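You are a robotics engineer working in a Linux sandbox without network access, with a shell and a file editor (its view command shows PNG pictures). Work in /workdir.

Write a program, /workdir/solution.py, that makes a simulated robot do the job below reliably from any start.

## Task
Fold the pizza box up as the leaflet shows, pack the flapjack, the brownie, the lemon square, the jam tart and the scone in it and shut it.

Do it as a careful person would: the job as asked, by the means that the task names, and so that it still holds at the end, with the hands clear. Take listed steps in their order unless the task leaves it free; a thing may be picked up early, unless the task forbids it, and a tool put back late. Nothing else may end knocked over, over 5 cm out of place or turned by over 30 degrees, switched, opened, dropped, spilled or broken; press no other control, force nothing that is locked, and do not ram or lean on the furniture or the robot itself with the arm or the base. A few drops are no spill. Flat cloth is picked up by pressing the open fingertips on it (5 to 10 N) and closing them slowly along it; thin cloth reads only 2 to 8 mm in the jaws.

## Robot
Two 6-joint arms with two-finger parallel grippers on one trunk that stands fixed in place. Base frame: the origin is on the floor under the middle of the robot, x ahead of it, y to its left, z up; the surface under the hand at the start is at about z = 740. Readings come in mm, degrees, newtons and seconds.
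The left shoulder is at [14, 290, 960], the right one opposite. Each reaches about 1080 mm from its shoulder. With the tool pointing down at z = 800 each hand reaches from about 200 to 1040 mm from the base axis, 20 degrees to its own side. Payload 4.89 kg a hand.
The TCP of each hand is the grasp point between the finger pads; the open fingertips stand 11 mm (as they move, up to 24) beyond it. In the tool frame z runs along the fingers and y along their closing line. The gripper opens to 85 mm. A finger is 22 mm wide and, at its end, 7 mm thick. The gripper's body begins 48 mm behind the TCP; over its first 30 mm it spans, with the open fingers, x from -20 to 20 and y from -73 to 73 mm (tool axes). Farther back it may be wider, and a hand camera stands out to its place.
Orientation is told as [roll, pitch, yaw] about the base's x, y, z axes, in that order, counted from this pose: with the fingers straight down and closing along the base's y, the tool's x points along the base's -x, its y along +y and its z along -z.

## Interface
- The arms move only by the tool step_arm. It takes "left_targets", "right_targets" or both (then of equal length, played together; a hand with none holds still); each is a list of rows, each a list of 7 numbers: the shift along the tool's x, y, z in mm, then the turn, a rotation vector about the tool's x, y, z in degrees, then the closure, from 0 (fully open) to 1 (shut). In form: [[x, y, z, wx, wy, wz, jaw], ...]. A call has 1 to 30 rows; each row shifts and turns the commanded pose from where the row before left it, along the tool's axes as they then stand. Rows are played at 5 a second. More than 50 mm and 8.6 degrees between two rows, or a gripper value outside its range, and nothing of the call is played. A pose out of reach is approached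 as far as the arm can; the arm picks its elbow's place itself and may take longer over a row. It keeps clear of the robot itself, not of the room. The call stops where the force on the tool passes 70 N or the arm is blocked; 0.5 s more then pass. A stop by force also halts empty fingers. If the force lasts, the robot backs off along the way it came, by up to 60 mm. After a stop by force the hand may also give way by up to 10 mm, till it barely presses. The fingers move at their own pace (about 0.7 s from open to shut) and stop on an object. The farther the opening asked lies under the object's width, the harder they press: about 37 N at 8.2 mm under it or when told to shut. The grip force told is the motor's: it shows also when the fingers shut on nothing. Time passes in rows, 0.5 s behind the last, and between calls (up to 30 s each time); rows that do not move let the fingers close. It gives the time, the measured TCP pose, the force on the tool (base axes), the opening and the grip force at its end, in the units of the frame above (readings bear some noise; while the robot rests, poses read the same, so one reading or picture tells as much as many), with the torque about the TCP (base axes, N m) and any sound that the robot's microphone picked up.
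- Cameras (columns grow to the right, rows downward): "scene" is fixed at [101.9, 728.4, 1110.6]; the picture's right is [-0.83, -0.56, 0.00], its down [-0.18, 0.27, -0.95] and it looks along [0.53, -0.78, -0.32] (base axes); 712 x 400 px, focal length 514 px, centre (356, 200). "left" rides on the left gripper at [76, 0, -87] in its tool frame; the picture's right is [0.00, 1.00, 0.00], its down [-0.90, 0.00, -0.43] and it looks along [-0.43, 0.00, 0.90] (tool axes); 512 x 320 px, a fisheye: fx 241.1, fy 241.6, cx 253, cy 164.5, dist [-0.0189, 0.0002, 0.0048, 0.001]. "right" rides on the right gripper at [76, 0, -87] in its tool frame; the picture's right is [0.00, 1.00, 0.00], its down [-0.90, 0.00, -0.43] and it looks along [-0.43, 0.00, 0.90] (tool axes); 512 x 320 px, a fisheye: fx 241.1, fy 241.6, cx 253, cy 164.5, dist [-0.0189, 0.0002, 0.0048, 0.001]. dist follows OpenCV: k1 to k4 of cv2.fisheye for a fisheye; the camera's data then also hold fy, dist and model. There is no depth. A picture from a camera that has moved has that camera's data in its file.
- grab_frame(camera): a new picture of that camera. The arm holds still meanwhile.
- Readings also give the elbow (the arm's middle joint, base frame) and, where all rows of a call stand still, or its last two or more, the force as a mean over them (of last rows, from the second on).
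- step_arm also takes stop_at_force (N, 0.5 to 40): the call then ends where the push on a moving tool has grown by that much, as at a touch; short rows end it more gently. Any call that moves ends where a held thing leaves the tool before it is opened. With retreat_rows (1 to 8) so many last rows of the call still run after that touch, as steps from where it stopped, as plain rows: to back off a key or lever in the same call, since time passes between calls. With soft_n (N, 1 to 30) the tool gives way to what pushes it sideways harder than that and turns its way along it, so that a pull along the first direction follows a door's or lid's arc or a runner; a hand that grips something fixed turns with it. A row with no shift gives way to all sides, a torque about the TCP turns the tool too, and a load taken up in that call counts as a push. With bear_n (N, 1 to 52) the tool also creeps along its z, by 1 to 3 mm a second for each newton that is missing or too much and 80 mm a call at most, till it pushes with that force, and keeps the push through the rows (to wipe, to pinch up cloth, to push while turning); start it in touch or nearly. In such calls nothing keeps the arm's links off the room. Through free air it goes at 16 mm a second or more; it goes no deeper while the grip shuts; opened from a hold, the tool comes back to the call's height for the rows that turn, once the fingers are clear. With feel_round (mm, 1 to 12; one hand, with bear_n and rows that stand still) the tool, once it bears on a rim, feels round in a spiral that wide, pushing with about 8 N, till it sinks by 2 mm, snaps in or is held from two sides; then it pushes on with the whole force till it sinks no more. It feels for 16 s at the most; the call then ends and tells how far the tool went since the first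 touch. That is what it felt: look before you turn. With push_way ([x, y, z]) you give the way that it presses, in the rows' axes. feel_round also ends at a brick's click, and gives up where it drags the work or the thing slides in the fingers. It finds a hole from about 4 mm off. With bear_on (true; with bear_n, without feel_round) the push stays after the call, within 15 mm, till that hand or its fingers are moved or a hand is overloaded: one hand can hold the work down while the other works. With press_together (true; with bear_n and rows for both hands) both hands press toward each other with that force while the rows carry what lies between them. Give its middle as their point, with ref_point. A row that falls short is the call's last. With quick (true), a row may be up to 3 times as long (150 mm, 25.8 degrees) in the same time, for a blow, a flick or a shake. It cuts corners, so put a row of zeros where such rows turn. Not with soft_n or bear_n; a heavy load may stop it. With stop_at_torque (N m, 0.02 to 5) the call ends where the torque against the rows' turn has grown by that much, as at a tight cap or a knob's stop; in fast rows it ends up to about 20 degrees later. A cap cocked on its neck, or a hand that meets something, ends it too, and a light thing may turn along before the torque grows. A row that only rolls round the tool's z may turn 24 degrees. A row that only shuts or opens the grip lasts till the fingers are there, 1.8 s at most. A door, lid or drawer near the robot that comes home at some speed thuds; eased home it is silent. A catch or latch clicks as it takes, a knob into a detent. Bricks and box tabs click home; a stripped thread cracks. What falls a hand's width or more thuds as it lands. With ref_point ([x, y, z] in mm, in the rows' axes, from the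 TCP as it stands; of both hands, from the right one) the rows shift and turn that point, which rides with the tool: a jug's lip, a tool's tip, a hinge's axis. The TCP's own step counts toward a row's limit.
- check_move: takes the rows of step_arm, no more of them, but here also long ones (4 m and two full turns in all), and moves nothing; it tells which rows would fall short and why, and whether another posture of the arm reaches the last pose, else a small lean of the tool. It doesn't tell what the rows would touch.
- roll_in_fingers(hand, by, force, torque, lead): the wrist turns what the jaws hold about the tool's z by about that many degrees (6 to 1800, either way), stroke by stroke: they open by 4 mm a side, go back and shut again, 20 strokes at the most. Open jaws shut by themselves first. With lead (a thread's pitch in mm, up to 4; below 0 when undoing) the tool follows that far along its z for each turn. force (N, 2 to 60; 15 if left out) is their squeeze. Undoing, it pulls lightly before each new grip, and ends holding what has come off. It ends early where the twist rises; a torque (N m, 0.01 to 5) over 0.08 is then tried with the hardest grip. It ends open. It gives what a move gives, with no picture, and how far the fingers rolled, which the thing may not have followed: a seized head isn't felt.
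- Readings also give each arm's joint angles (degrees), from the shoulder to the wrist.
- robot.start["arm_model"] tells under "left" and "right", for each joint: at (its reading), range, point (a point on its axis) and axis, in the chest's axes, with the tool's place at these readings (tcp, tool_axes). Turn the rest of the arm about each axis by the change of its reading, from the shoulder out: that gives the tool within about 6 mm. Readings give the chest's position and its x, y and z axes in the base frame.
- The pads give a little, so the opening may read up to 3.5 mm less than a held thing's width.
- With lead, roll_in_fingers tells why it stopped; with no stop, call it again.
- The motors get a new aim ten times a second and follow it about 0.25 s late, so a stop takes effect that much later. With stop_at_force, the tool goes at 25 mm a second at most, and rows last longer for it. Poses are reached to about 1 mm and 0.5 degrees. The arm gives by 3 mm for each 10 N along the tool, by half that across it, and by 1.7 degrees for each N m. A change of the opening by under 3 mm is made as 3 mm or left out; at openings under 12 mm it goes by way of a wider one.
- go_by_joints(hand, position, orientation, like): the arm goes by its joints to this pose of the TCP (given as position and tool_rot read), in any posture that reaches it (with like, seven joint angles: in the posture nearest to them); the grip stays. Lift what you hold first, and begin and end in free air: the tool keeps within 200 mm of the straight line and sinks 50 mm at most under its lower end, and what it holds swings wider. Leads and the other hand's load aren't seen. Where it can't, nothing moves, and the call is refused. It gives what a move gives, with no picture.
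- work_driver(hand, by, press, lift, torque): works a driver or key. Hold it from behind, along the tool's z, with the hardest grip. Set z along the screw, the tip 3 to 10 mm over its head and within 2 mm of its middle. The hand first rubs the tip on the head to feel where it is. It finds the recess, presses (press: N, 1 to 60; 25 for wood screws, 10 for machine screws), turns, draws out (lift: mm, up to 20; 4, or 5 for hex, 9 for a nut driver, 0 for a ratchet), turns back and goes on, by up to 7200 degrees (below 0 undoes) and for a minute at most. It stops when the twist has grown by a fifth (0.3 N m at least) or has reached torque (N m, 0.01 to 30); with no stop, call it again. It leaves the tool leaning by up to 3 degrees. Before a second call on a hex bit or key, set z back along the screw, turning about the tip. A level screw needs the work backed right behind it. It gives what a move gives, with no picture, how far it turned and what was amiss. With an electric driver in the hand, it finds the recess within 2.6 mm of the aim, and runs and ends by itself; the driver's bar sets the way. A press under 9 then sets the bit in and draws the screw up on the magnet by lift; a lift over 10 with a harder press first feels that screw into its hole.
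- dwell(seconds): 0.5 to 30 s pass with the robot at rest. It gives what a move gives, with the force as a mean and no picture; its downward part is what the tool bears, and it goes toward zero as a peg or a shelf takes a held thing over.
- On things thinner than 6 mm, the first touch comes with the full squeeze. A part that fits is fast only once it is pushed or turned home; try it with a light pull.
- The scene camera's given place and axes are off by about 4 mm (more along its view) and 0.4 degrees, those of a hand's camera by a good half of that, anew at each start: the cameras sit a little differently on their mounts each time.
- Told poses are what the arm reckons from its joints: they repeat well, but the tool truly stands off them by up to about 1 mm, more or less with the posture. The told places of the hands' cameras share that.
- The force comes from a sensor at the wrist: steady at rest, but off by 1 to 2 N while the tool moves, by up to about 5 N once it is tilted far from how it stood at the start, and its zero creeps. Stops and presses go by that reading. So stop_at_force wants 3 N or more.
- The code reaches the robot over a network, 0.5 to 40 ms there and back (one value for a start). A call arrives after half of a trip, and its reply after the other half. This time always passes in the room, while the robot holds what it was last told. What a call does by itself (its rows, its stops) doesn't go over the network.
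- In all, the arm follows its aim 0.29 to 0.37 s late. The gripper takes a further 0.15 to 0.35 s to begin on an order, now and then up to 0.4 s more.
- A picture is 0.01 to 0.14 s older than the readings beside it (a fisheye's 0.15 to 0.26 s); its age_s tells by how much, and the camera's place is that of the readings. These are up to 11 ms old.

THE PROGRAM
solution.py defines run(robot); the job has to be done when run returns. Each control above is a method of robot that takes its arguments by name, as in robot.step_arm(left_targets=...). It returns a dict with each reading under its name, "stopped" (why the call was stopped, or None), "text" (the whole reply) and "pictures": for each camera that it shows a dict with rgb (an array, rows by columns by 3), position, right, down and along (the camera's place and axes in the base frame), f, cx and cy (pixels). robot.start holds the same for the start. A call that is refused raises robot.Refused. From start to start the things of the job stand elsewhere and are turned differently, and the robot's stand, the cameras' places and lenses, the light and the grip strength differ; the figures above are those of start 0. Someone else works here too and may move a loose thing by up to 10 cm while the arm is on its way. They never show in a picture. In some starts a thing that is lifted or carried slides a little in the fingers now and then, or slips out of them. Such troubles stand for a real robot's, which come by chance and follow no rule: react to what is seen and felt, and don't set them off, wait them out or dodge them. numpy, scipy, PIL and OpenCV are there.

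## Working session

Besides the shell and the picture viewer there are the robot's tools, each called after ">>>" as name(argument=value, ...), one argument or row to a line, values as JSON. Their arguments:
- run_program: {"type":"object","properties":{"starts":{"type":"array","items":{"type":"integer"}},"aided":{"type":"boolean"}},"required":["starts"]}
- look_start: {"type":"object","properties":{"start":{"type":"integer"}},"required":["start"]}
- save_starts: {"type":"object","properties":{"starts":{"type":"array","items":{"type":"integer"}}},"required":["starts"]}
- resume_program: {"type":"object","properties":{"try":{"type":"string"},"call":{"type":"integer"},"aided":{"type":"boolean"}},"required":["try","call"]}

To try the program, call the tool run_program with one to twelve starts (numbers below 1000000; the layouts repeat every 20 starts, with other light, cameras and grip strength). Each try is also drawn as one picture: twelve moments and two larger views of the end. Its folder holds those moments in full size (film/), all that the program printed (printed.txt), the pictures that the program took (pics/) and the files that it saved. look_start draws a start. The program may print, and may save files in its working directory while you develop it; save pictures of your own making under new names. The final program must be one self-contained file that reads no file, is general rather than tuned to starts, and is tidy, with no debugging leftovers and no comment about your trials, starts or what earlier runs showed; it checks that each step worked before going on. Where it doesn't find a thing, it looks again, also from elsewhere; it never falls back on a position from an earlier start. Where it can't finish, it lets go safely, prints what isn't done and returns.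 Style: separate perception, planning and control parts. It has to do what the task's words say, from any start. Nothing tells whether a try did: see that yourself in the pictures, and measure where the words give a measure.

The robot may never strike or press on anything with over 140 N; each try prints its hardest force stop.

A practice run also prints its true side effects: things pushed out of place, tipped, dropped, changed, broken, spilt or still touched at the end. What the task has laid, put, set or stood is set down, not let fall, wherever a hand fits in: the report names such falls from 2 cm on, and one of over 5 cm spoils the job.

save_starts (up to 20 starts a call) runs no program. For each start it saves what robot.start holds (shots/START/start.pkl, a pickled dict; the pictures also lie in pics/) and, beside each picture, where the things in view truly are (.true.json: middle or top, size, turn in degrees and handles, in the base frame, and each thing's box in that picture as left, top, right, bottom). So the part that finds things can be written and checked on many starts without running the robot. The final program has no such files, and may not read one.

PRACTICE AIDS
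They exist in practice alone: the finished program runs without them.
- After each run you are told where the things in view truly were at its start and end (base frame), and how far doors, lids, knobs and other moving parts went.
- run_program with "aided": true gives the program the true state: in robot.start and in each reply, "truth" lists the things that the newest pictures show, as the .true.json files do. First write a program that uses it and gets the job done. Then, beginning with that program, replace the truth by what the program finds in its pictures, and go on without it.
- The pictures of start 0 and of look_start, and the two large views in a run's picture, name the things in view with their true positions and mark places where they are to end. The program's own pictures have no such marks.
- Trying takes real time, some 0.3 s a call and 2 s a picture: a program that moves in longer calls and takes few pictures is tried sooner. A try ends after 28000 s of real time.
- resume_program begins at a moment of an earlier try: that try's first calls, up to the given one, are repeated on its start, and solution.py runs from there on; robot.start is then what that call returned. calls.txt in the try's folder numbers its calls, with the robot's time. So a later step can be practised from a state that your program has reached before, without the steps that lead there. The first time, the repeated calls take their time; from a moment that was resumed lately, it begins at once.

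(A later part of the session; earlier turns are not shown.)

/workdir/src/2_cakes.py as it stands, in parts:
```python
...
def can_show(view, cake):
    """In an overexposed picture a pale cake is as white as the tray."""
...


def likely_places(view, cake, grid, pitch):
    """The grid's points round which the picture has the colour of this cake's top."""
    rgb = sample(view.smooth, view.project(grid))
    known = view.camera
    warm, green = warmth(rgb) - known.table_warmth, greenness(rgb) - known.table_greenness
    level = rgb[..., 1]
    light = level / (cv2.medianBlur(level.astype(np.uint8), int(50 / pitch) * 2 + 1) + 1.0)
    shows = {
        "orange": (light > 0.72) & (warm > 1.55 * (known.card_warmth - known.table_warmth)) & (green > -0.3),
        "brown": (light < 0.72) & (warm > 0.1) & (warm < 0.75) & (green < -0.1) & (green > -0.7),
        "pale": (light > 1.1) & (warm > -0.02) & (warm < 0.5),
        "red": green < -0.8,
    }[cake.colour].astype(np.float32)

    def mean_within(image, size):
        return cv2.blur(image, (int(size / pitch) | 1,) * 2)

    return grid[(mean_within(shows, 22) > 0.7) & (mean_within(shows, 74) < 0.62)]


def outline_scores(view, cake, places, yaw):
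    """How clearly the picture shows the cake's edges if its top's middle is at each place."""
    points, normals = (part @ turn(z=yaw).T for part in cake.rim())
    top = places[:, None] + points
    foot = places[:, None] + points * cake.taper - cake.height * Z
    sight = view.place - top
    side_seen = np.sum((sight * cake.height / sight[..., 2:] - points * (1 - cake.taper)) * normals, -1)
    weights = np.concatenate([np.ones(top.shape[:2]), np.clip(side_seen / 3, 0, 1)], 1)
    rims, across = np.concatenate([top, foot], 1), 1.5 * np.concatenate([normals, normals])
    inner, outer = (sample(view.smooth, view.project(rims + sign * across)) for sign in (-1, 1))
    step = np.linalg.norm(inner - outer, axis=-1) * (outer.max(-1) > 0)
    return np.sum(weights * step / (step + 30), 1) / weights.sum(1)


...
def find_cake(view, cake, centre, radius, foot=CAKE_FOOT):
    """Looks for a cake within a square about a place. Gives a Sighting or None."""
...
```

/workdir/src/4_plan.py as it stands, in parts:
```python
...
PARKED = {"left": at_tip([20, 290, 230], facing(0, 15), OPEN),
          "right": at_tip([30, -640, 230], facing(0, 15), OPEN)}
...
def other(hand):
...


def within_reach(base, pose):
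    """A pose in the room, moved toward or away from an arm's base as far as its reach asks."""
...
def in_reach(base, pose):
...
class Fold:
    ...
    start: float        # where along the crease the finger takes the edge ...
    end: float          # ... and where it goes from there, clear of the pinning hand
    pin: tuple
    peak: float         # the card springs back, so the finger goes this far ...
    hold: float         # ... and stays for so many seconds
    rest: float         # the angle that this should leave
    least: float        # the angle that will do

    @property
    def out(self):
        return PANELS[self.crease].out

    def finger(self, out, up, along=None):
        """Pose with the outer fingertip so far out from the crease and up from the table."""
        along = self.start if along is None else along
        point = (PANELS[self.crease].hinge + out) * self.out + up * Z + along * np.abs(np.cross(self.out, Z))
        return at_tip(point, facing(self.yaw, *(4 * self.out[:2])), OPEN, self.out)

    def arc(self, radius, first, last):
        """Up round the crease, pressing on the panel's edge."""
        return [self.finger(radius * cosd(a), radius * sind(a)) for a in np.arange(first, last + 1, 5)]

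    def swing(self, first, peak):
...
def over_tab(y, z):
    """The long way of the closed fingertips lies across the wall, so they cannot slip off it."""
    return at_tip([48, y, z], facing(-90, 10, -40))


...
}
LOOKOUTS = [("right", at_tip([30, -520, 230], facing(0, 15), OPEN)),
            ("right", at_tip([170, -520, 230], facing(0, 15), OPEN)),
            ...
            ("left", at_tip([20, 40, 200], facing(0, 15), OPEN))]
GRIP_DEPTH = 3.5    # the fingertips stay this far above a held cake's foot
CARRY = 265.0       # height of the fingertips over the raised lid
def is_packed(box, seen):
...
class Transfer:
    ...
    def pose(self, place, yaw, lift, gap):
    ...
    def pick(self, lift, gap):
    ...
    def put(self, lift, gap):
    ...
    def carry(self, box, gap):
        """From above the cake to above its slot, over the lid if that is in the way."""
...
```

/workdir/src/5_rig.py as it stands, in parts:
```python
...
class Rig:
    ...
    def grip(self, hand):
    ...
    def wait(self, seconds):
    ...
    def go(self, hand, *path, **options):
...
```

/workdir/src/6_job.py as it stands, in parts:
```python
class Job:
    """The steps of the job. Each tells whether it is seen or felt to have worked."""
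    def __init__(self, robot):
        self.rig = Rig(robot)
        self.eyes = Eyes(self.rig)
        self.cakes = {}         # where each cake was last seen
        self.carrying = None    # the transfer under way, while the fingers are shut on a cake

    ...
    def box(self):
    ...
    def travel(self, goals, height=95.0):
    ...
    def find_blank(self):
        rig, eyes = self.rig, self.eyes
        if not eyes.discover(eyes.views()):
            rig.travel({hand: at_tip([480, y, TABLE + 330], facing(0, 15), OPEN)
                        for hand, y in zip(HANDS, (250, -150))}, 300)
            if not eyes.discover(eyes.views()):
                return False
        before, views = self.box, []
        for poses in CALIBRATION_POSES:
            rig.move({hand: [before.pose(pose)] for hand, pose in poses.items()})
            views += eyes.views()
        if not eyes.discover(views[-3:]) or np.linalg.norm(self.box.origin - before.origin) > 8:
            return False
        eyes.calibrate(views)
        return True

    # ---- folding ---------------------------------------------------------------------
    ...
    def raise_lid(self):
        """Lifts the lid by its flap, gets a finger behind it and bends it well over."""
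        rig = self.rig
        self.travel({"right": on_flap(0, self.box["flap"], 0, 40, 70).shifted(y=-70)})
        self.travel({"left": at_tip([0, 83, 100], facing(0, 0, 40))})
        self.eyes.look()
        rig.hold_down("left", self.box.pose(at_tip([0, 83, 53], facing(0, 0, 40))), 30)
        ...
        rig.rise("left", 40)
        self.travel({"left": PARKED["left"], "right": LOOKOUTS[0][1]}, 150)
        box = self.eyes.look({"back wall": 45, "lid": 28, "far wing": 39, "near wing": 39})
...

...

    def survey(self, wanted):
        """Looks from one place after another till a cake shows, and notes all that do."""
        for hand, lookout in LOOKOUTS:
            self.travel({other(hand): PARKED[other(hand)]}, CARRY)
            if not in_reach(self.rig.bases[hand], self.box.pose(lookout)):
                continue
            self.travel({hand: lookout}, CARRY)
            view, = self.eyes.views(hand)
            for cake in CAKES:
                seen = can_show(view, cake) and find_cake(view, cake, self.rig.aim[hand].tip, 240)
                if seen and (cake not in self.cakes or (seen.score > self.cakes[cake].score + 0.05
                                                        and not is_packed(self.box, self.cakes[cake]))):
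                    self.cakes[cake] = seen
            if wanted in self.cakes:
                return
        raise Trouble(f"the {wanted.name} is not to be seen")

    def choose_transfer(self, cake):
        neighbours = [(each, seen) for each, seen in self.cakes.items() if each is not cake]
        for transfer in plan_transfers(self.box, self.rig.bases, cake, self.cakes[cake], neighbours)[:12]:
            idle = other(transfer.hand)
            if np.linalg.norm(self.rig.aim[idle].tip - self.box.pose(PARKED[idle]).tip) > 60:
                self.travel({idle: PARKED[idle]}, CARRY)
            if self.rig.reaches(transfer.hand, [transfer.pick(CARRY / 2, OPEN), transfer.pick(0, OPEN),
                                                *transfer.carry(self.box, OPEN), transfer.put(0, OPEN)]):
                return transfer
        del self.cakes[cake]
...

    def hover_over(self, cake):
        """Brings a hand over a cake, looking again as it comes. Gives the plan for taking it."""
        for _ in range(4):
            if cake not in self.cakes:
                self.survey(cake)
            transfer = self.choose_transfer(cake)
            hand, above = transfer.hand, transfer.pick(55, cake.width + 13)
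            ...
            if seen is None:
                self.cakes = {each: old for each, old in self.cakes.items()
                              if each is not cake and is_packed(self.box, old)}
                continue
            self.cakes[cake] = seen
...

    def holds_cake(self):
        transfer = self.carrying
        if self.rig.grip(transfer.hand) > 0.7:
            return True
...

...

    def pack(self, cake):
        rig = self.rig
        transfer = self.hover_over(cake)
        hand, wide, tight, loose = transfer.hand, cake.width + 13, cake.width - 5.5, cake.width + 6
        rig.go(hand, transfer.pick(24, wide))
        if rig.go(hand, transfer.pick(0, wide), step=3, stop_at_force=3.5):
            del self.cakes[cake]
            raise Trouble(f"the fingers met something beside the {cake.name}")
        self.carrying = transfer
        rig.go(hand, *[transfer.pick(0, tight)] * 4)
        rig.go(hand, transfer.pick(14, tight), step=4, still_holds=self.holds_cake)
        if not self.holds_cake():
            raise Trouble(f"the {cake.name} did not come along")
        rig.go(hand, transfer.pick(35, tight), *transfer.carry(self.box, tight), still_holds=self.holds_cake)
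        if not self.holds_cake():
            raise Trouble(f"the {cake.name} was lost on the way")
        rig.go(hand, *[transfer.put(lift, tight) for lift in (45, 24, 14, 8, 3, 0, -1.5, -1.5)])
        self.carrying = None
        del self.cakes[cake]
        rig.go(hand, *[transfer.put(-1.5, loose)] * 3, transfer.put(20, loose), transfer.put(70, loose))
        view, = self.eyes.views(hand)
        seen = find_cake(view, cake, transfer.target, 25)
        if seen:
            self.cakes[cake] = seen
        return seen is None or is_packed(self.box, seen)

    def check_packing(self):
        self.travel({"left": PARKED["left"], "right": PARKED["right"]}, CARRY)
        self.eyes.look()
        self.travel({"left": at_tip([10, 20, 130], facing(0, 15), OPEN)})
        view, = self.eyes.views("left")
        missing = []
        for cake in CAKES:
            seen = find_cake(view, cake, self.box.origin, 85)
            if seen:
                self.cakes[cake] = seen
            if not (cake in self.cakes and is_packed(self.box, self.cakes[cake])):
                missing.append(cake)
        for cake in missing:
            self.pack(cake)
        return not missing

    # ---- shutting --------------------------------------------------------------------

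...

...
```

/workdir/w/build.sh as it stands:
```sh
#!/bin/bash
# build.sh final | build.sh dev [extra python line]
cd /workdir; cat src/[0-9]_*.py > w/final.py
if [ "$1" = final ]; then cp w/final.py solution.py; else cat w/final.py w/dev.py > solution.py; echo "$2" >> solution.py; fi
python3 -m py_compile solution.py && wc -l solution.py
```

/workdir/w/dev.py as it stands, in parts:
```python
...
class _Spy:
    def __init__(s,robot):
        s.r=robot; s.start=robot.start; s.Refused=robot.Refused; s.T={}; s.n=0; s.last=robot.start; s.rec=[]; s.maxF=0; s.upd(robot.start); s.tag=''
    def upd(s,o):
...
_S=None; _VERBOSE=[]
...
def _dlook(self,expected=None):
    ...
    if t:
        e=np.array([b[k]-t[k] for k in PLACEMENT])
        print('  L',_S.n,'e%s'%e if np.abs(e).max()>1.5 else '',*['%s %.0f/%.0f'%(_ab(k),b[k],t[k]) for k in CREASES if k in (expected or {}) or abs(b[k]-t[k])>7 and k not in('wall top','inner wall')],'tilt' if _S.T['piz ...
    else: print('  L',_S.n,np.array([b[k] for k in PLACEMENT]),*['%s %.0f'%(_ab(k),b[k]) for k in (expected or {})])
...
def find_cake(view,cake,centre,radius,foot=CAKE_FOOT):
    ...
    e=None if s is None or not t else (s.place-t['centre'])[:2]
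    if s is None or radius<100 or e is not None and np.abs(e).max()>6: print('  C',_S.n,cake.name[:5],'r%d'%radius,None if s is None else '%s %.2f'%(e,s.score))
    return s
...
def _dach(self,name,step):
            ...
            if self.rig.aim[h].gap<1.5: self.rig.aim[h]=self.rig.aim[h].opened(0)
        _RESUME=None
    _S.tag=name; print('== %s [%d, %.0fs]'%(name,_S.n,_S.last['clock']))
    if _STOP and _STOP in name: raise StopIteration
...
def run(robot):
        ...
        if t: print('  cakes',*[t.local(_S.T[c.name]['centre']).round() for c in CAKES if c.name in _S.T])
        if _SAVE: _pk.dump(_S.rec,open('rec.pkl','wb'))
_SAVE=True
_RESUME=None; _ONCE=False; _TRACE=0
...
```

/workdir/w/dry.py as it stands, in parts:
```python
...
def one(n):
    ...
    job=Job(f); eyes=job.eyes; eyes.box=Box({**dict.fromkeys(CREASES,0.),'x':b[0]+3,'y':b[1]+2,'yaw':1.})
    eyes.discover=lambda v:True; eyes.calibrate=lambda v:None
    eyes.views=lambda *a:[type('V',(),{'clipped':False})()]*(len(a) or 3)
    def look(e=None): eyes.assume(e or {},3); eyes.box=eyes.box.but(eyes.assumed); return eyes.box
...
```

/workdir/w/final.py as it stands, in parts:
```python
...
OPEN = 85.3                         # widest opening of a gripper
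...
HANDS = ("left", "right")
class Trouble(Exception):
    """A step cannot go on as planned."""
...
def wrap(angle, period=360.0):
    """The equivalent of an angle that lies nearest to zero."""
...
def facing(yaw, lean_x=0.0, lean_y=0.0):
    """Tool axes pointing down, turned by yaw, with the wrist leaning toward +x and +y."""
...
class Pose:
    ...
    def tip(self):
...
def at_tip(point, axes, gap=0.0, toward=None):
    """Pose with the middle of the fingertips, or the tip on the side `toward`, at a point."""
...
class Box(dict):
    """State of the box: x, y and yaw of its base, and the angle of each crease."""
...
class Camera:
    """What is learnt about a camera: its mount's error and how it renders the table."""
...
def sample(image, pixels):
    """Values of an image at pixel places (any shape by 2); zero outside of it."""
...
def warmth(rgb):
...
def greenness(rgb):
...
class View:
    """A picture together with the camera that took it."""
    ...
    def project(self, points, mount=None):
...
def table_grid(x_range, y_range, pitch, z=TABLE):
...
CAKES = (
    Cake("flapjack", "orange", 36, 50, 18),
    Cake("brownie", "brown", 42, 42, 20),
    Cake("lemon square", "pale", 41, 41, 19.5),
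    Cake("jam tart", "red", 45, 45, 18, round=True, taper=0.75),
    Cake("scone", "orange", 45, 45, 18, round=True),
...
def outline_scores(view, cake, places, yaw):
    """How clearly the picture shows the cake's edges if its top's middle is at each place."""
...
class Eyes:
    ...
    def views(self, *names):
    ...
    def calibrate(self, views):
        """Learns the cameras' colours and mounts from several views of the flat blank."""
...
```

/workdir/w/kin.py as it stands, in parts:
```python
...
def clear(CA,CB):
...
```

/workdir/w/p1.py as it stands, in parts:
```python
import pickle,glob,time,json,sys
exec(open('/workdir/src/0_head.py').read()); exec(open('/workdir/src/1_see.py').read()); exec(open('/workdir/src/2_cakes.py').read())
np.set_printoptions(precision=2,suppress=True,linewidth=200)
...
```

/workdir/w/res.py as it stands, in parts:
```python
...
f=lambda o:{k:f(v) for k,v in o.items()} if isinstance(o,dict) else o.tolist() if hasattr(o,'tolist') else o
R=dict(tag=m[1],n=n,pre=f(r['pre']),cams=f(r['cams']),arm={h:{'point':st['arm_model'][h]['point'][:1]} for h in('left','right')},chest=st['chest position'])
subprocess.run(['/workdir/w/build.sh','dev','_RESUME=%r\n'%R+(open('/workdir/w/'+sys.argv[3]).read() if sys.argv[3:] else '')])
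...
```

```bash
cd /workdir/w; cat > x.py <<'EOF'
_ONCE=True; _STOP='see that'
def _pack(self,cake):
    rig=self.rig; t=self.hover_over(cake); h=t.hand; w=cake.width
    rig.go(h,t.pick(24,w+13)); rig.go(h,t.pick(0,w+13),step=5); out=[]
    for sq in ((0,1,1.5,2,2.5,3) if cake.name=='flapjack' else (0,1,2,3,4,5,6)):
        rig.go(h,*[t.pick(0,w+5)]*2); rig.go(h,t.pick(0,w-sq)); a=(rig.pose(h).gap,rig.grip(h)); rig.wait(.5)
        out.append('%.1f>%.1f:%.1f/%.1f'%(w-sq,a[0],a[1],rig.grip(h)))
    rig.go(h,*[t.pick(0,w+8)]*2); rig.go(h,t.pick(60,w+8))
    print(cake.name,*out); print({k:v for k,v in _S.T[cake.name].items() if k not in('box','handles')})
    return True
Job.pack=_pack
EOF
python3 res.py 062_start104 "pack the flap" x.py
```

```text
1592 solution.py
resume 062_start104 call 306 pack the flapjack
```

>>> resume_program(
  try="062_start104",
  call=306,
  aided=true,
)

```text
start 104: the program ran to its end; ended at 586 s after 155 calls; force stops 0; side effects: none; picture: runs/065_start104/film.png
truly, at the start (base frame, mm): pizza box middle [395.0, 150.0, 741.0], turned -180.0 degrees; flapjack middle [579.0, -479.0, 753.0], turned -179.0 degrees; pizza box inside top [395.0, 148.0, 743.0], turned -180.0 degrees; brownie middle [519.0, -442.0, 754.0], turned -173.0 degrees; lemon square middle [560.0, -385.0, 754.0], turned -167.0 degrees; jam tart middle [500.0, -348.0, 753.0], turned -161.0 degrees; scone middle [542.0, -291.0, 754.0], turned -155.0 degrees; box leaflet middle [681.0, 69.0, 873.0], turned -90.0 degrees; cake tray middle [535.0, -390.0, 746.0], turned 11.0 degrees; pizza box left back ear middle [505.0, 35.0, 741.0], turned to 0.0 degrees (shut 90.0, open 0.0); pizza box left lid wing middle [496.0, -80.0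, 741.0], turned to 0.0 degrees (shut 90.0, open 0.0); pizza box left side middle [506.0, 150.0, 741.0], turned to 0.0 degrees (shut 90.0, open 0.0); pizza box back wall middle [395.0, 34.0, 741.0], turned to -0.0 degrees (shut 90.0, open 0.0); pizza box lid middle [395.0, -76.0, 741.0], turned to 0.0 degrees (shut 90.0, open 0.0); pizza box lid flap middle [395.0, -182.0, 741.0], turned to 0.0 degrees (shut 90.0, open 0.0); pizza box left front ear middle [505.0, 267.0, 741.0], turned to -0.0 degrees (shut 90.0, open 0.0)
truly, at the end (base frame, mm): pizza box middle [408.0, 154.0, 741.0], turned -177.0 degrees; flapjack middle [580.0, -479.0, 753.0], turned -178.0 degrees; pizza box inside top [408.0, 152.0, 743.0], turned -177.0 degrees; brownie middle [518.0, -441.0, 754.0], turned -172.0 degrees; lemon square middle [560.0, -383.0, 754.0], turned -167.0 degrees; jam tart middle [500.0, -346.0, 753.0], turned -161.0 degrees; scone middle [542.0, -289.0, 754.0], turned -153.0 degrees; cake tray middle [535.0, -390.0, 746.0], turned 11.0 degrees; pizza box wall top middle [404.0, 242.0, 789.0], turned to 93.5 degrees (shut 90.0, open 0.0); pizza box front wall middle [404.0, 246.0, 766.0], turned to 89.4 degrees (shut 90.0, open 0.0); pizza box left lid wing middle [512.0, 19.0, 865.0], turned to 37.5 degrees (shut 90.0, open 0.0); pizza box lid middle [416.0, 4.0, 859.0], turned to 28.3 degrees (shut 90.0, open 0.0); pizza box lid flap middle [416.0, 0.0, 945.0], turned to 97.0 degrees (shut 90.0, open 0.0); pizza box back wall middle [414.0, 45.0, 759.0], turned to 45.4 degrees (shut 90.0, open 0.0); pizza box left back ear middle [472.0, 67.0, 766.0], turned to 87.5 degrees (shut 90.0, open 0.0); pizza box left side middle [495.0, 158.0, 766.0], turned to 89.8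 degrees (shut 90.0, open 0.0)
truly, parts that move: pizza box left back ear turns from 90 (shut) to 0 (open) degrees: 0 at the start, 0 to 87.5 on the way, 87.5 at the end; pizza box left lid wing turns from 90 (shut) to 0 (open) degrees: 0 at the start, 0 to 37.5 on the way, 37.5 at the end; pizza box left side turns from 90 (shut) to 0 (open) degrees: 0 at the start, 0 to 89.8 on the way, 89.8 at the end; pizza box back wall turns from 90 (shut) to 0 (open) degrees: -0 at the start, -0 to 45.4 on the way, 45.4 at the end; pizza box lid turns from 90 (shut) to 0 (open) degrees: 0 at the start, 0 to 28.3 on the way, 28.3 at the end; pizza box lid flap turns from 90 (shut) to 0 (open) degrees: 0 at the start, 0 to 97 on the way, 97 at the end; pizza box left front ear turns from 90 (shut) to 0 (open) degrees: -0 at the start, -0 to -0 on the way, -0 at the end; pizza box wall top turns from 90 (shut) to 0 (open) degrees: 93.5 at the start, 93.5 to 93.5 on the way, 93.5 at the end
== pack the flapjack [307, 400s]
  C 311 flapj r240 None
   CHECK every row is in reach
  C 319 flapj r20 [1.1 0.5] 0.66
flapjack 36.0>36.1:0.4/0.2 35.0>35.6:0.5/0.7 34.5>34.7:0.9/1.3 34.0>34.0:1.5/1.0 33.5>33.1:1.9/1.9 33.0>33.1:2.0/2.3
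{'name': 'flapjack', 'centre': [580.0, -479.0, 753.0], 'size': [36.0, 50.0, 18.0], 'yaw': -178.0, 'tilt': 0, 'foot_top_z': [744.0, 762.0]}
== pack the brownie [341, 440s]
  C 345 brown r20 [0.5 1.1] 0.68
   NOTE 364 ['stopped in row 1 (right hand): the held thing left the tool; ']
brownie 42.0>42.1:1.0/0.6 41.0>41.2:0.6/0.8 40.0>38.9:2.3/2.1 39.0>39.6:1.7/2.1 38.0>38.4:2.9/3.0 37.0>37.5:1.4/1.6 36.0>36.8:2.1/3.0
{'name': 'brownie', 'centre': [518.0, -441.0, 754.0], 'size': [42.0, 42.0, 20.0], 'yaw': -172.0, 'tilt': 0, 'foot_top_z': [744.0, 764.0]}
== pack the lemon square [371, 478s]
  C 375 lemon r20 [1.7 2.5] 0.73
   NOTE 391 ['stopped in row 1 (right hand): the held thing left the tool; ']
lemon square 41.0>41.6:0.6/0.9 40.0>40.0:1.1/0.8 39.0>38.9:1.9/2.5 38.0>38.9:1.9/2.4 37.0>37.5:1.5/1.4 36.0>36.3:2.8/2.5 35.0>35.2:4.1/4.1
{'name': 'lemon square', 'centre': [560.0, -383.0, 754.0], 'size': [40.0, 42.0, 20.0], 'yaw': -167.0, 'tilt': 0, 'foot_top_z': [744.0, 763.0]}
== pack the jam tart [401, 514s]
  C 405 jam t r20 [-0.3  1.9] 0.65
jam tart 45.0>45.3:0.4/0.9 44.0>44.4:0.4/0.6 43.0>42.3:1.5/1.9 42.0>42.1:2.9/2.5 41.0>41.2:3.4/3.6 40.0>41.2:3.1/3.0 39.0>40.5:4.0/3.6
{'name': 'jam tart', 'centre': [500.0, -346.0, 753.0], 'size': [46.0, 46.0, 19.0], 'yaw': -161.0, 'tilt': 0, 'foot_top_z': [744.0, 763.0]}
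== pack the scone [430, 549s]
  C 434 scone r20 [0.7 2.1] 0.61
   NOTE 450 ['stopped in row 1 (right hand): the held thing left the tool; ']
   NOTE 457 ['stopped in row 1 (right hand): the held thing left the tool; ']
scone 45.0>44.9:0.1/0.0 44.0>43.9:1.6/1.1 43.0>43.7:1.2/1.1 42.0>41.6:1.7/1.2 41.0>41.6:2.3/1.1 40.0>39.1:3.5/3.8 39.0>39.6:2.1/2.2
{'name': 'scone', 'centre': [542.0, -289.0, 754.0], 'size': [45.0, 45.0, 20.0], 'yaw': -153.0, 'tilt': 0, 'foot_top_z': [744.0, 764.0]}
== see that all cakes lie in the box [461, 586s]
END 461 586s X=408 Y=154 Y=3 FW=89 WT=94 IW=0 BW=45 L=28 F=97 FS=90 FFE=0 FBE=88 FWg=38 NS=90 NFE=0 NBE=86 NWg=38
  cakes [ 139. -641.   13.] [  79. -600.   14.] [ 124. -544.   14.] [  66. -504.   13.] [ 111. -449.   14.]
```

```bash
cd /workdir; cd w; cat > pc.py <<'EOF'
import sys,pickle,glob,numpy as np,cv2
exec(open('/workdir/w/final.py').read())
def load(run): return pickle.load(open(glob.glob('/workdir/runs/%s*/rec.pkl'%run)[0],'rb'))
def mkview(name,pics,cam):
    p=dict(pics[name]); p['rgb']=cv2.imdecode(p['rgb'],1); return View(name,p,Camera(**cam))
def cakerecs(run):
    for r in load(run):
        if r['kind']=='cake': r['view']=mkview(r['name'],r['pics'],r['cam']); r['cake']=[c for c in CAKES if c.name==r['args'][0]][0]; yield r
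def stats(v,p):
    rgb=sample(v.smooth,v.project(np.array(p)+table_grid((-9,10),(-9,10),3,0))); k=v.camera
    return 'lev %.0f warm %.2f green %.2f (card %.2f)'%(np.median(rgb[...,1]),np.median(warmth(rgb))-k.table_warmth,np.median(greenness(rgb))-k.table_greenness,k.card_warmth-k.table_warmth)
if __name__=='__main__':
    ims=[]
    for r in cakerecs(sys.argv[1]):
        if r['n'] in map(int,sys.argv[2:]) and r['truth']:
            v=r['view']; c=np.array(r['truth']['centre'])+[0,0,9.5]; print(r['n'],r['args'][0],stats(v,c))
            if not ims or ims[-1][0]!=r['n']: ims.append((r['n'],v.rgb))
    cv2.imwrite('t.png',np.hstack([i for _,i in ims])[...,::-1])
EOF
python3 pc.py 062_start104 332 341 412
```

```text
332 brownie lev 49 warm 0.31 green -0.40 (card 0.41)
341 brownie lev 37 warm 0.35 green -0.41 (card 0.41)
412 flapjack lev 100 warm 1.06 green 0.15 (card 0.42)
412 brownie lev 40 warm 0.38 green -0.39 (card 0.42)
412 lemon square lev 158 warm 0.35 green 0.04 (card 0.42)
412 jam tart lev 19 warm 1.38 green -1.75 (card 0.42)
412 scone lev 85 warm 1.13 green 0.07 (card 0.42)[ WARN:0@2.937] global loadsave.cpp:1063 imwrite_ Unsupported depth image for selected encoder is fallbacked to CV_8U.
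```

View /workdir/w/t.png

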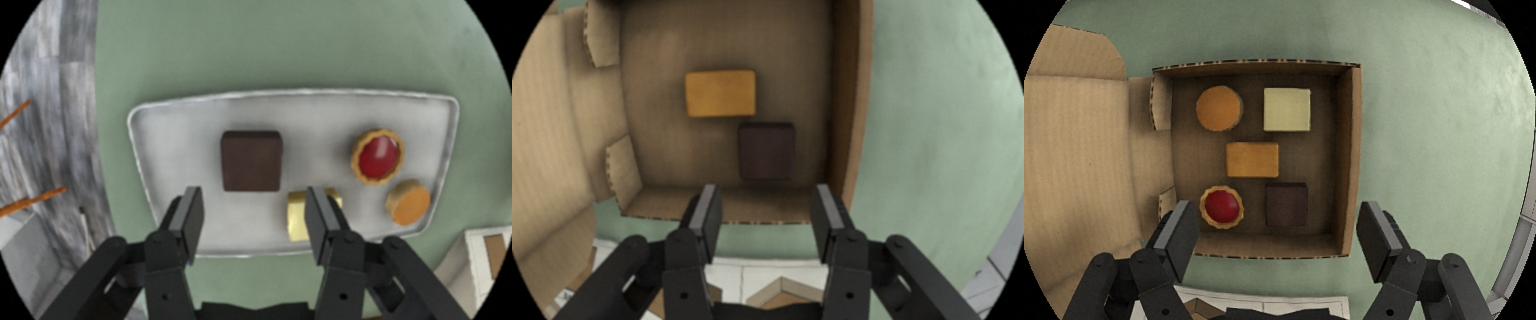

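```bash
cd /workdir/w; cat p3.py | head -30; python3 - <<'EOF'
from pc import *
for r in cakerecs('062_start104'):
    if r['n'] in(332,341,412) and r['args'][0]=='brownie':
        v=r['view']; c=np.array(r['truth']['centre'])+[0,0,9.5]
        print(r['n'],stats(v,c),'|',stats(v,c+[-20,40,-19]),'|',outline_scores(v,r['cake'],c[None],r['truth']['yaw']))
EOF
```

```text
from p1 import *
def rep(v,T,ctr,rad):
    out=[]; t=time.time()
    for k in CAKES:
        s=find_cake(v,k,ctr,rad); tr=T[k.name]
        q=v.project(np.array(tr['centre'],float)); vis=20<q[0]<490 and 20<q[1]<205
        out.append(('-' if vis else '.') if s is None else '(%.0f,%.0f|%s|%d)'%(*(s.place-tr['centre'])[:2],'' if k.round else '%.0f'%wrap(s.yaw-tr['yaw'],k.symmetry),s.score*100)+('' if vis else '?'))
    return ' '.join('%-16s'%o for o in out)+' %.1fs'%(time.time()-t)
if __name__=='__main__':
  for f in sorted(glob.glob('/workdir/runs/058_*/rec.pkl')):
    rec=pickle.load(open(f,'rb')); cams,V,b,*_=calib(rec); T=rec[-1][3]
    for j,(tag,c,p,_,_) in enumerate(rec):
        if j in (4,10,11,13,14): print(f[-11:-8],tag[:9].ljust(9),rep(View(c,p,cams[c]),T,b.point([30,-520,0]),300))
332 lev 49 warm 0.31 green -0.40 (card 0.41) | lev 140 warm -0.01 green -0.23 (card 0.41) | [0.63770433]
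341 lev 37 warm 0.35 green -0.41 (card 0.41) | lev 50 warm 0.46 green -0.13 (card 0.41) | [0.27311316]
412 lev 40 warm 0.38 green -0.39 (card 0.42) | lev 40 warm 0.52 green -0.10 (card 0.42) | [0.3114599]
```

```bash
cd /workdir; python3 - <<'EOF'
p='src/2_cakes.py'; s=open(p).read()
s=s.replace('"brown": (light < 0.72) & (warm > 0.1) & (warm < 0.75) & (green < -0.1) & (green > -0.7),','"brown": (light < 1.0) & (warm > 0.12) & (warm < 0.75) & (green < -0.26) & (green > -0.75),')
s=s.replace('''    step = np.linalg.norm(inner - outer, axis=-1) * (outer.max(-1) > 0)
    return np.sum(weights * step / (step + 30), 1) / weights.sum(1)''','''    step = np.linalg.norm(np.log((inner + 15) / (outer + 15)), axis=-1) * (outer.max(-1) > 0)
    return np.sum(weights * step / (step + 0.22), 1) / weights.sum(1)''')
open(p,'w').write(s)
EOF
cd w; ./build.sh dev; head -5 p1.py | cut -c1-200; python3 p3.py; cat > pd.py <<'EOF'
from pc import *
for run in sys.argv[1:]:
  last=None
  for r in cakerecs(run):
    if not r['truth']: continue
    v=r['view']; k=r['cake']; s=find_cake(v,k,*r['args'][1:]); c=np.array(r['truth']['centre'],float); q=v.project(c); vis=20<q[0]<490 and 20<q[1]<205 and np.abs(c-r['args'][1])[:2].max()<r['args'][2]
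    if s is None and not vis: continue
    e=None if s is None else (s.place-c)[:2]
    print('%d%s:%s'%(r['n'],k.name[0],'MISS' if s is None else '%.0f,%.0f|%s|%d'%(*e,'' if k.round else '%.0f'%wrap(s.yaw-r['truth']['yaw'],k.symmetry),100*s.score)+'!'*int(np.abs(e).max()>5)),end=' ')
  print()
EOF
python3 pd.py 062_start104
```

```text
1580 solution.py
import pickle,glob,time,json,sys
exec(open('/workdir/src/0_head.py').read()); exec(open('/workdir/src/1_see.py').read()); exec(open('/workdir/src/2_cakes.py').read())
np.set_printoptions(precision=2,suppress=True,linewidth=200)
def calib(rec):
    cams={c:Camera() for c in ('scene','left','right')}
100 cal       (2,-1|-2|43)     (1,-0|-0|56)     (2,-0|-0|51)     (1,2||50)        (1,-1||43)       0.3s
100 tray      (0,-1|0|56)      (2,-0|0|71)      (1,0|0|69)       (-0,-0||54)      (0,-1||58)       0.3s
100 hover lem (1,2|-0|50)      (1,2|0|75)       (2,3|0|71)       .                (4,5||53)?       0.3s
100 hover sco .                .                (3,4|1|69)       (1,2||68)        (1,3||60)        0.2s
100 hover fla (0,1|-0|69)      (-4,9|5|52)?     (1,1|-0|63)?     .                .                0.2s
101 cal       (2,-3|-1|56)     (1,-2|-2|66)     (2,-4|1|46)      (2,-2||58)?      (2,-5||47)?      0.3s
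101 tray      (0,-4|0|61)      (-2,-3|-0|75)    (2,-2|1|63)      (-1,-3||59)?     (2,-3||54)?      0.3s
101 hover lem (2,1|0|51)       (2,-0|-1|80)     (3,-0|-0|65)     .                (2,-1||58)?      0.2s
101 hover sco .                .                (5,-3|1|64)      (2,-2||69)       (4,-2||63)       0.2s
101 hover fla (2,-1|-1|67)     (-0,8|-30|47)?   (2,-1|1|59)?     .                .                0.3s
104 cal       (-1,2|5|42)?     (-3,2|3|53)?     (-1,2|-2|45)?    (-4,5||47)?      .                0.2s
104 tray      (2,-0|-0|53)?    (1,1|-1|63)?     (2,1|1|57)?      (-1,1||55)?      (-0,2||51)?      0.3s
104 hover lem (2,-1|-0|58)?    .                (3,1|-0|65)      (4,1||66)        (3,2||48)        0.2s
104 hover sco (-13,30|-89|53)? .                (-60,112|-3|46)? -                (2,1||62)        0.2s
104 hover fla (3,-2|-0|65)     (2,-1|0|76)      (5,-1|-1|59)     .                .                0.3s
109 cal       (1,2|0|47)       (2,3|-2|58)      (2,1|-1|48)      -                -                0.2s
109 tray      (-0,-0|2|56)     (0,-1|1|72)      (1,-1|-0|66)     (2,1||56)        (2,-1||49)       0.3s
109 hover lem (2,3|0|58)?      .                (1,2|-0|69)      (-1,3||65)       (0,3||54)        0.2s
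109 hover sco (-18,-28|-71|48)? .                (0,0|-0|60)?     -                (-0,-0||57)      0.2s
109 hover fla (2,5|-1|67)      (2,3|-1|73)      (2,5|-2|70)      .                .                0.2s
110 cal       (-1,0|1|43)      -                -                -                -                0.3s
110 tray      (-1,-2|0|45)     -                -                (0,-0||47)       -                0.2s
110 hover lem (-1,2|0|54)?     .                (-113,-68|6|55)  (-4,1||62)       (-2,3||46)       0.3s
113 cal       (7,3|-84|44)?    (-0,-2|1|57)?    (-48,68|36|43)?  (0,-2||50)?      .                0.2s
113 tray      (-0,-3|-1|56)?   (-1,-1|-2|66)?   (0,-3|-0|55)?    (-2,-4||52)?     (-1,-2||50)?     0.3s
113 hover lem (0,-4|0|62)?     .                (1,-3|-0|59)     (1,-2||65)       (1,-2||57)       0.3s
113 hover sco (-3,21|13|56)?   .                (-80,8|-8|49)?   .                (0,0||59)        0.2s
113 hover fla (1,-2|0|68)      (1,-1|1|72)      (2,-3|-2|67)     .                .                0.2s
310b:-1,2|0|68 310l:1,1|0|57 310j:-2,1||53 310s:0,1||51 314f:-0,0|1|55 314b:0,2|0|70 314l:-0,1|1|64 314j:1,2||55 314s:-0,1||55 318f:1,0|1|68 328f:2,2|-3|55 332b:1,1|1|76 341b:-3,2|0|54 345l:1,2|1|66 354l:1,2|0|75 358j:1,2||66 367j:1,2||76 371s:0,3||60 387s:MISS 391f:393,-410|-7|45! 391s:1,-1||48 395s:2,1||59 404s:-0,3||69 412f:-0,1|0|66 412b:1,-0|0|56 412l:1,1|0|87 412j:-0,0||77 412s:-0,2||75 420f:395,-409|-5|45! 432l:332,-186|39|42! 436f:-1,1|1|67 436b:MISS 436l:0,1|0|86 436j:-1,1||72 436s:-1,2||72 446f:-1,1|0|66 446b:1,-1|0|55 446l:0,1|0|87 446j:-0,0||78 446s:0,1||73 454f:393,-410|-6|45! 470f:-0,1|0|67 470b:1,1|0|46 470l:1,1|0|85 470j:-0,1||74 470s:-0,1||69 483f:395,-414|-3|45! 495l:332,-189|38|42! 499f:-0,1|1|69 499b:-3,0|-1|48 499l:-0,0|0|85 499j:0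,1||72 499s:-1,1||69 509f:0,1|-0|65 509b:1,0|1|57 509l:0,0|-0|87 509j:0,1||77 509s:-0,2||74 517f:393,-412|-0|42! 533f:-0,1|1|70 533b:1,1|-0|53 533l:-0,1|-0|85 533j:0,1||73 533s:-1,2||72 543f:0,2|-1|67 543b:0,0|1|57 543l:0,1|-0|87 543j:1,1||78 543s:-0,2||73 551f:394,-412|3|42! 567f:-0,1|1|65 567b:0,1|-0|50 567l:-0,1|-0|85 567j:0,0||74 567s:-1,1||70 
```

```bash
cd /workdir; python3 - <<'EOF'
p='src/4_plan.py'; s=open(p).read()
s=s.replace("at_tip([48, y, z], facing(-90, 10, -40))","at_tip([52, y, z], facing(-90, 12, -40))")
old=s[s.index('LOOKOUTS = ['):s.index('GRIP_DEPTH =')]
new='''# Places to look for cakes from, in pairs: what two views agree on lies at a cake's height.
LOOKOUTS = [(hand, at_tip([x + aside, y, z], axes, OPEN)) for hand, x, y, z, axes in (
    ("right", 30, -520, 230, facing(0, 15)),
    ("right", 160, -540, 230, facing(0, 15)),
    ("left", 20, -330, 290, facing(-90, 0, 25)),
    ("right", 30, -670, 200, facing(0, 10)),
    ("right", -30, -320, 270, facing(0, 15)),
    ("left", -30, 0, 270, facing(0, 15))) for aside in (0, 65)]
'''
s=s.replace(old,new); open(p,'w').write(s)
p='src/2_cakes.py'; s=open(p).read()
s=s.replace('''    @property
    def symmetry(self):''','''    @property
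    def grip(self):
        """The opening that holds it and leaves no dent."""
        return 0.93 * self.width

    @property
    def symmetry(self):''')
open(p,'w').write(s)
p='src/6_job.py'; s=open(p).read()
old=s[s.index('    def survey('):s.index('    def choose_transfer')]
new='''    def survey(self, wanted):
        """Looks from one place after another, noting the cakes that show. Tells whether this one did."""
        glimpses = {cake: [] for cake in CAKES if cake not in self.packed}
        for hand, lookout in LOOKOUTS:
            lookout = self.blank.pose(lookout)
            if not in_reach(self.rig.bases[hand], lookout):
                continue
            self.park(other(hand))
            self.rig.travel({hand: lookout}, CARRY)
            view, = self.eyes.views(hand)
            for cake, earlier in glimpses.items():
                seen = can_show(view, cake) and find_cake(view, cake, lookout.tip, 240)
                if seen:
                    if any(np.linalg.norm(seen.place - old.place) < 9 for old in earlier):
                        self.cakes[cake] = seen
                    earlier.append(seen)
            if wanted in self.cakes:
                return True
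        return False

    def park(self, hand):
        pose = within_reach(self.rig.bases[hand], self.blank.pose(PARKED[hand]))
        if np.linalg.norm(self.rig.aim[hand].tip - pose.tip) > 20:
            self.rig.travel({hand: pose}, CARRY)

'''
s=s.replace(old,new)
s=s.replace('''            idle = other(transfer.hand)
            if np.linalg.norm(self.rig.aim[idle].tip - self.box.pose(PARKED[idle]).tip) > 60:
                self.travel({idle: PARKED[idle]}, CARRY)
''','''            self.park(other(transfer.hand))
''')
s=s.replace('''            if cake not in self.cakes:
                self.survey(cake)
''','''            if cake not in self.cakes and not self.survey(cake):
                raise Trouble(f"the {cake.name} is not to be seen")
''')
s=s.replace('''                self.cakes = {each: old for each, old in self.cakes.items()
                              if each is not cake and is_packed(self.box, old)}
''','''                self.cakes.clear()
''')
s=s.replace('''        self.cakes = {}         # where each cake was last seen
''','''        self.blank = None       # the box as it was first found
        self.cakes = {}         # where each cake that is still to be packed was last seen
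        self.packed = set()
''')
s=s.replace('''        eyes.calibrate(views)
''','''        eyes.calibrate(views)
        self.blank = self.box
''')
s=s.replace("if self.rig.grip(transfer.hand) > 0.7:","if self.rig.grip(transfer.hand) > 0.6:")
old=s[s.index('    def pack(self'):s.index('    # ---- shutting')]
new='''    def pack(self, cake):
        rig = self.rig
        transfer = self.hover_over(cake)
        hand, wide, tight, loose = transfer.hand, cake.width + 13, cake.grip, cake.width + 6
        rig.go(hand, transfer.pick(24, wide))
        if rig.go(hand, transfer.pick(0, wide), step=3, stop_at_force=3.5):
            del self.cakes[cake]
            raise Trouble(f"the fingers met something beside the {cake.name}")
        self.carrying = transfer
        for tight in (cake.grip, cake.grip - 1):
            rig.go(hand, *[transfer.pick(0, cake.width + 4)] * 2)
            rig.go(hand, transfer.pick(0, tight))
            if rig.grip(hand) > 0.9 or rig.pose(hand).gap < cake.grip - 0.3:
                break
        rig.go(hand, transfer.pick(14, tight), step=4, still_holds=self.holds_cake)
        if not self.holds_cake():
            raise Trouble(f"the {cake.name} did not come along")
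        rig.go(hand, transfer.pick(35, tight), *transfer.carry(self.box, tight), still_holds=self.holds_cake)
        if not self.holds_cake():
            raise Trouble(f"the {cake.name} was lost on the way")
        rig.go(hand, *[transfer.put(lift, tight) for lift in (45, 24, 14, 8, 3, 0, -1.5, -1.5)])
        self.carrying = None
        del self.cakes[cake]
        rig.go(hand, *[transfer.put(-1.5, loose)] * 3, transfer.put(20, loose), transfer.put(70, loose))
        view, = self.eyes.views(hand)
        seen = find_cake(view, cake, transfer.target, 25)
        if seen and not is_packed(self.box, seen):
            self.cakes[cake] = seen
            return False
        self.packed.add(cake)
        return True

    def check_packing(self):
        """Looks into the box. A cake that doesn't show there is looked for all round it."""
        for hand in HANDS:
            self.park(hand)
        self.eyes.look()
        self.travel({"left": at_tip([10, 20, 130], facing(0, 15), OPEN)})
        view, = self.eyes.views("left")
        sightings = {cake: find_cake(view, cake, self.box.origin, 70) for cake in CAKES if can_show(view, cake)}
        strays = []
        for cake, seen in sightings.items():
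            if not (seen and is_packed(self.box, seen)):
                self.packed.discard(cake)
                if self.survey(cake) and not is_packed(self.box, self.cakes[cake]):
                    strays.append(cake)
                    self.pack(cake)
        return not strays

'''
s=s.replace(old,new)
s=s.replace("hand, wide, tight, loose = transfer.hand, cake.width + 13, cake.grip, cake.width + 6","hand, wide, loose = transfer.hand, cake.width + 13, cake.width + 6")
s=s.replace('''self.travel({"left": PARKED["left"], "right": LOOKOUTS[0][1]}, 150)''','''self.travel({"left": at_tip([20, 200, 200], facing(0, 15), OPEN), "right": LOOKOUTS[0][1]}, 150)''')
open(p,'w').write(s)
s=open('w/dev.py').read()
s=s.replace("        _RESUME=None\n","        self.blank=Box(_RESUME['blank']); _RESUME=None\n")
s=s.replace("if s is None or radius<100 or","if radius<100 or")
s=s.replace("    if radius<100 or e is not None and np.abs(e).max()>6:","    if radius<100 and (s is None or e is None or np.abs(e).max()>3.5) or e is not None and np.abs(e).max()>8:")
s=s.replace("'e%s'%e if np.abs(e).max()>1.5 else ''","'e%s'%e if np.abs(e).max()>3 else ''")
s=s.replace("        print('  L',_S.n,'e%s'","        _S.es.append(e)\n        if expected or np.abs(e).max()>3.5: print('  L',_S.n,'e%s'").replace("s.rec=[];","s.rec=[]; s.es=[];")
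s=s.replace("        if _SAVE:","        if _S.es: print('  pose err mean',np.mean(_S.es,0),'sd',np.std(_S.es,0))\n        if _SAVE:")
s=s.replace("    _S.tag=name; print('== %s [%d, %.0fs]'%(name,_S.n,_S.last['clock']))","    _S.tag=name; print('== %s [%d, %.0fs]'%(name,_S.n,_S.last['clock']))")
s+='''_holds=Job.holds_cake
def _dholds(self):
    t=self.carrying; g=self.rig.grip(t.hand); r=_holds(self)
    if _HOLDPIC:
        v,=self.eyes.views(t.hand); tip=self.rig.pose(t.hand).tip; s=find_cake(v,t.cake,tip,14,tip[2]-GRIP_DEPTH-2); print('   hold %.1f/%.1f'%(self.rig.pose(t.hand).gap,g),s and round(s.score,2),end='')
    return r
Job.holds_cake=_dholds; _HOLDPIC=False
'''
open('w/dev.py','w').write(s)
s=open('w/res.py').read()
s=s.replace("R=dict(tag","R=dict(blank=f(rec[0]['pre']['box']),tag"); open('w/res.py','w').write(s)
s=open('w/dry.py').read()
s=s.replace("eyes.discover=lambda v:True;","job.blank=eyes.box; eyes.discover=lambda v:True;"); open('w/dry.py','w').write(s)
EOF
cd w; ./build.sh dev "_HOLDPIC=True"; OMP_NUM_THREADS=1 python3 dry.py 1 9 18 17 4 0 2>&1 | cut -c1-200 | grep -v '^[0-9]* 4[0-9][0-9] r.* r[0-9]* $' | tail -12
```

```text
1611 solution.py
turn the far front ear in | arms 23 link-1/palm T L[27 31 99] R[-57 -17 103] s0
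crease the inner wall | arms 23 palm/link1  L[ 2 73 21] R[  4 -28  14] s1
lift the front wall | arms 38 palm/palm  L[ 1 93 86] R[  4 -28  14] s0
roll the front wall over and latch it | arms 22 body/link-1  L[-20  88  36] R[58 71 92] s17
turn the far back ear in | card -1 llink1[ 3. 25. 18.] s0
turn the near back ear in | card -1 llink1[ 3. 25. 18.] s0
crease the near wing | arms 22 palm/palm  L[  44 -184   15] R[ -56 -214   32] s1 | card -1 llink1[ 3. 25. 18.] s0
crease the far wing | arms 22 palm/palm  L[ -32 -185   15] R[  69 -212   32] s0
crease the flap | arms 18 palm/palm  L[  16 -184   15] R[ -41 -240   17] s1
raise the back wall and the lid | arms 22 upper/w2  L[  1 100  64] R[  -6 -185  192] s1
tuck the wings in | card -7 rpad1[ -68. -146.  156.] s9
press the lid shut | card 5 lpad1[  4. -54. 118.] s9
```

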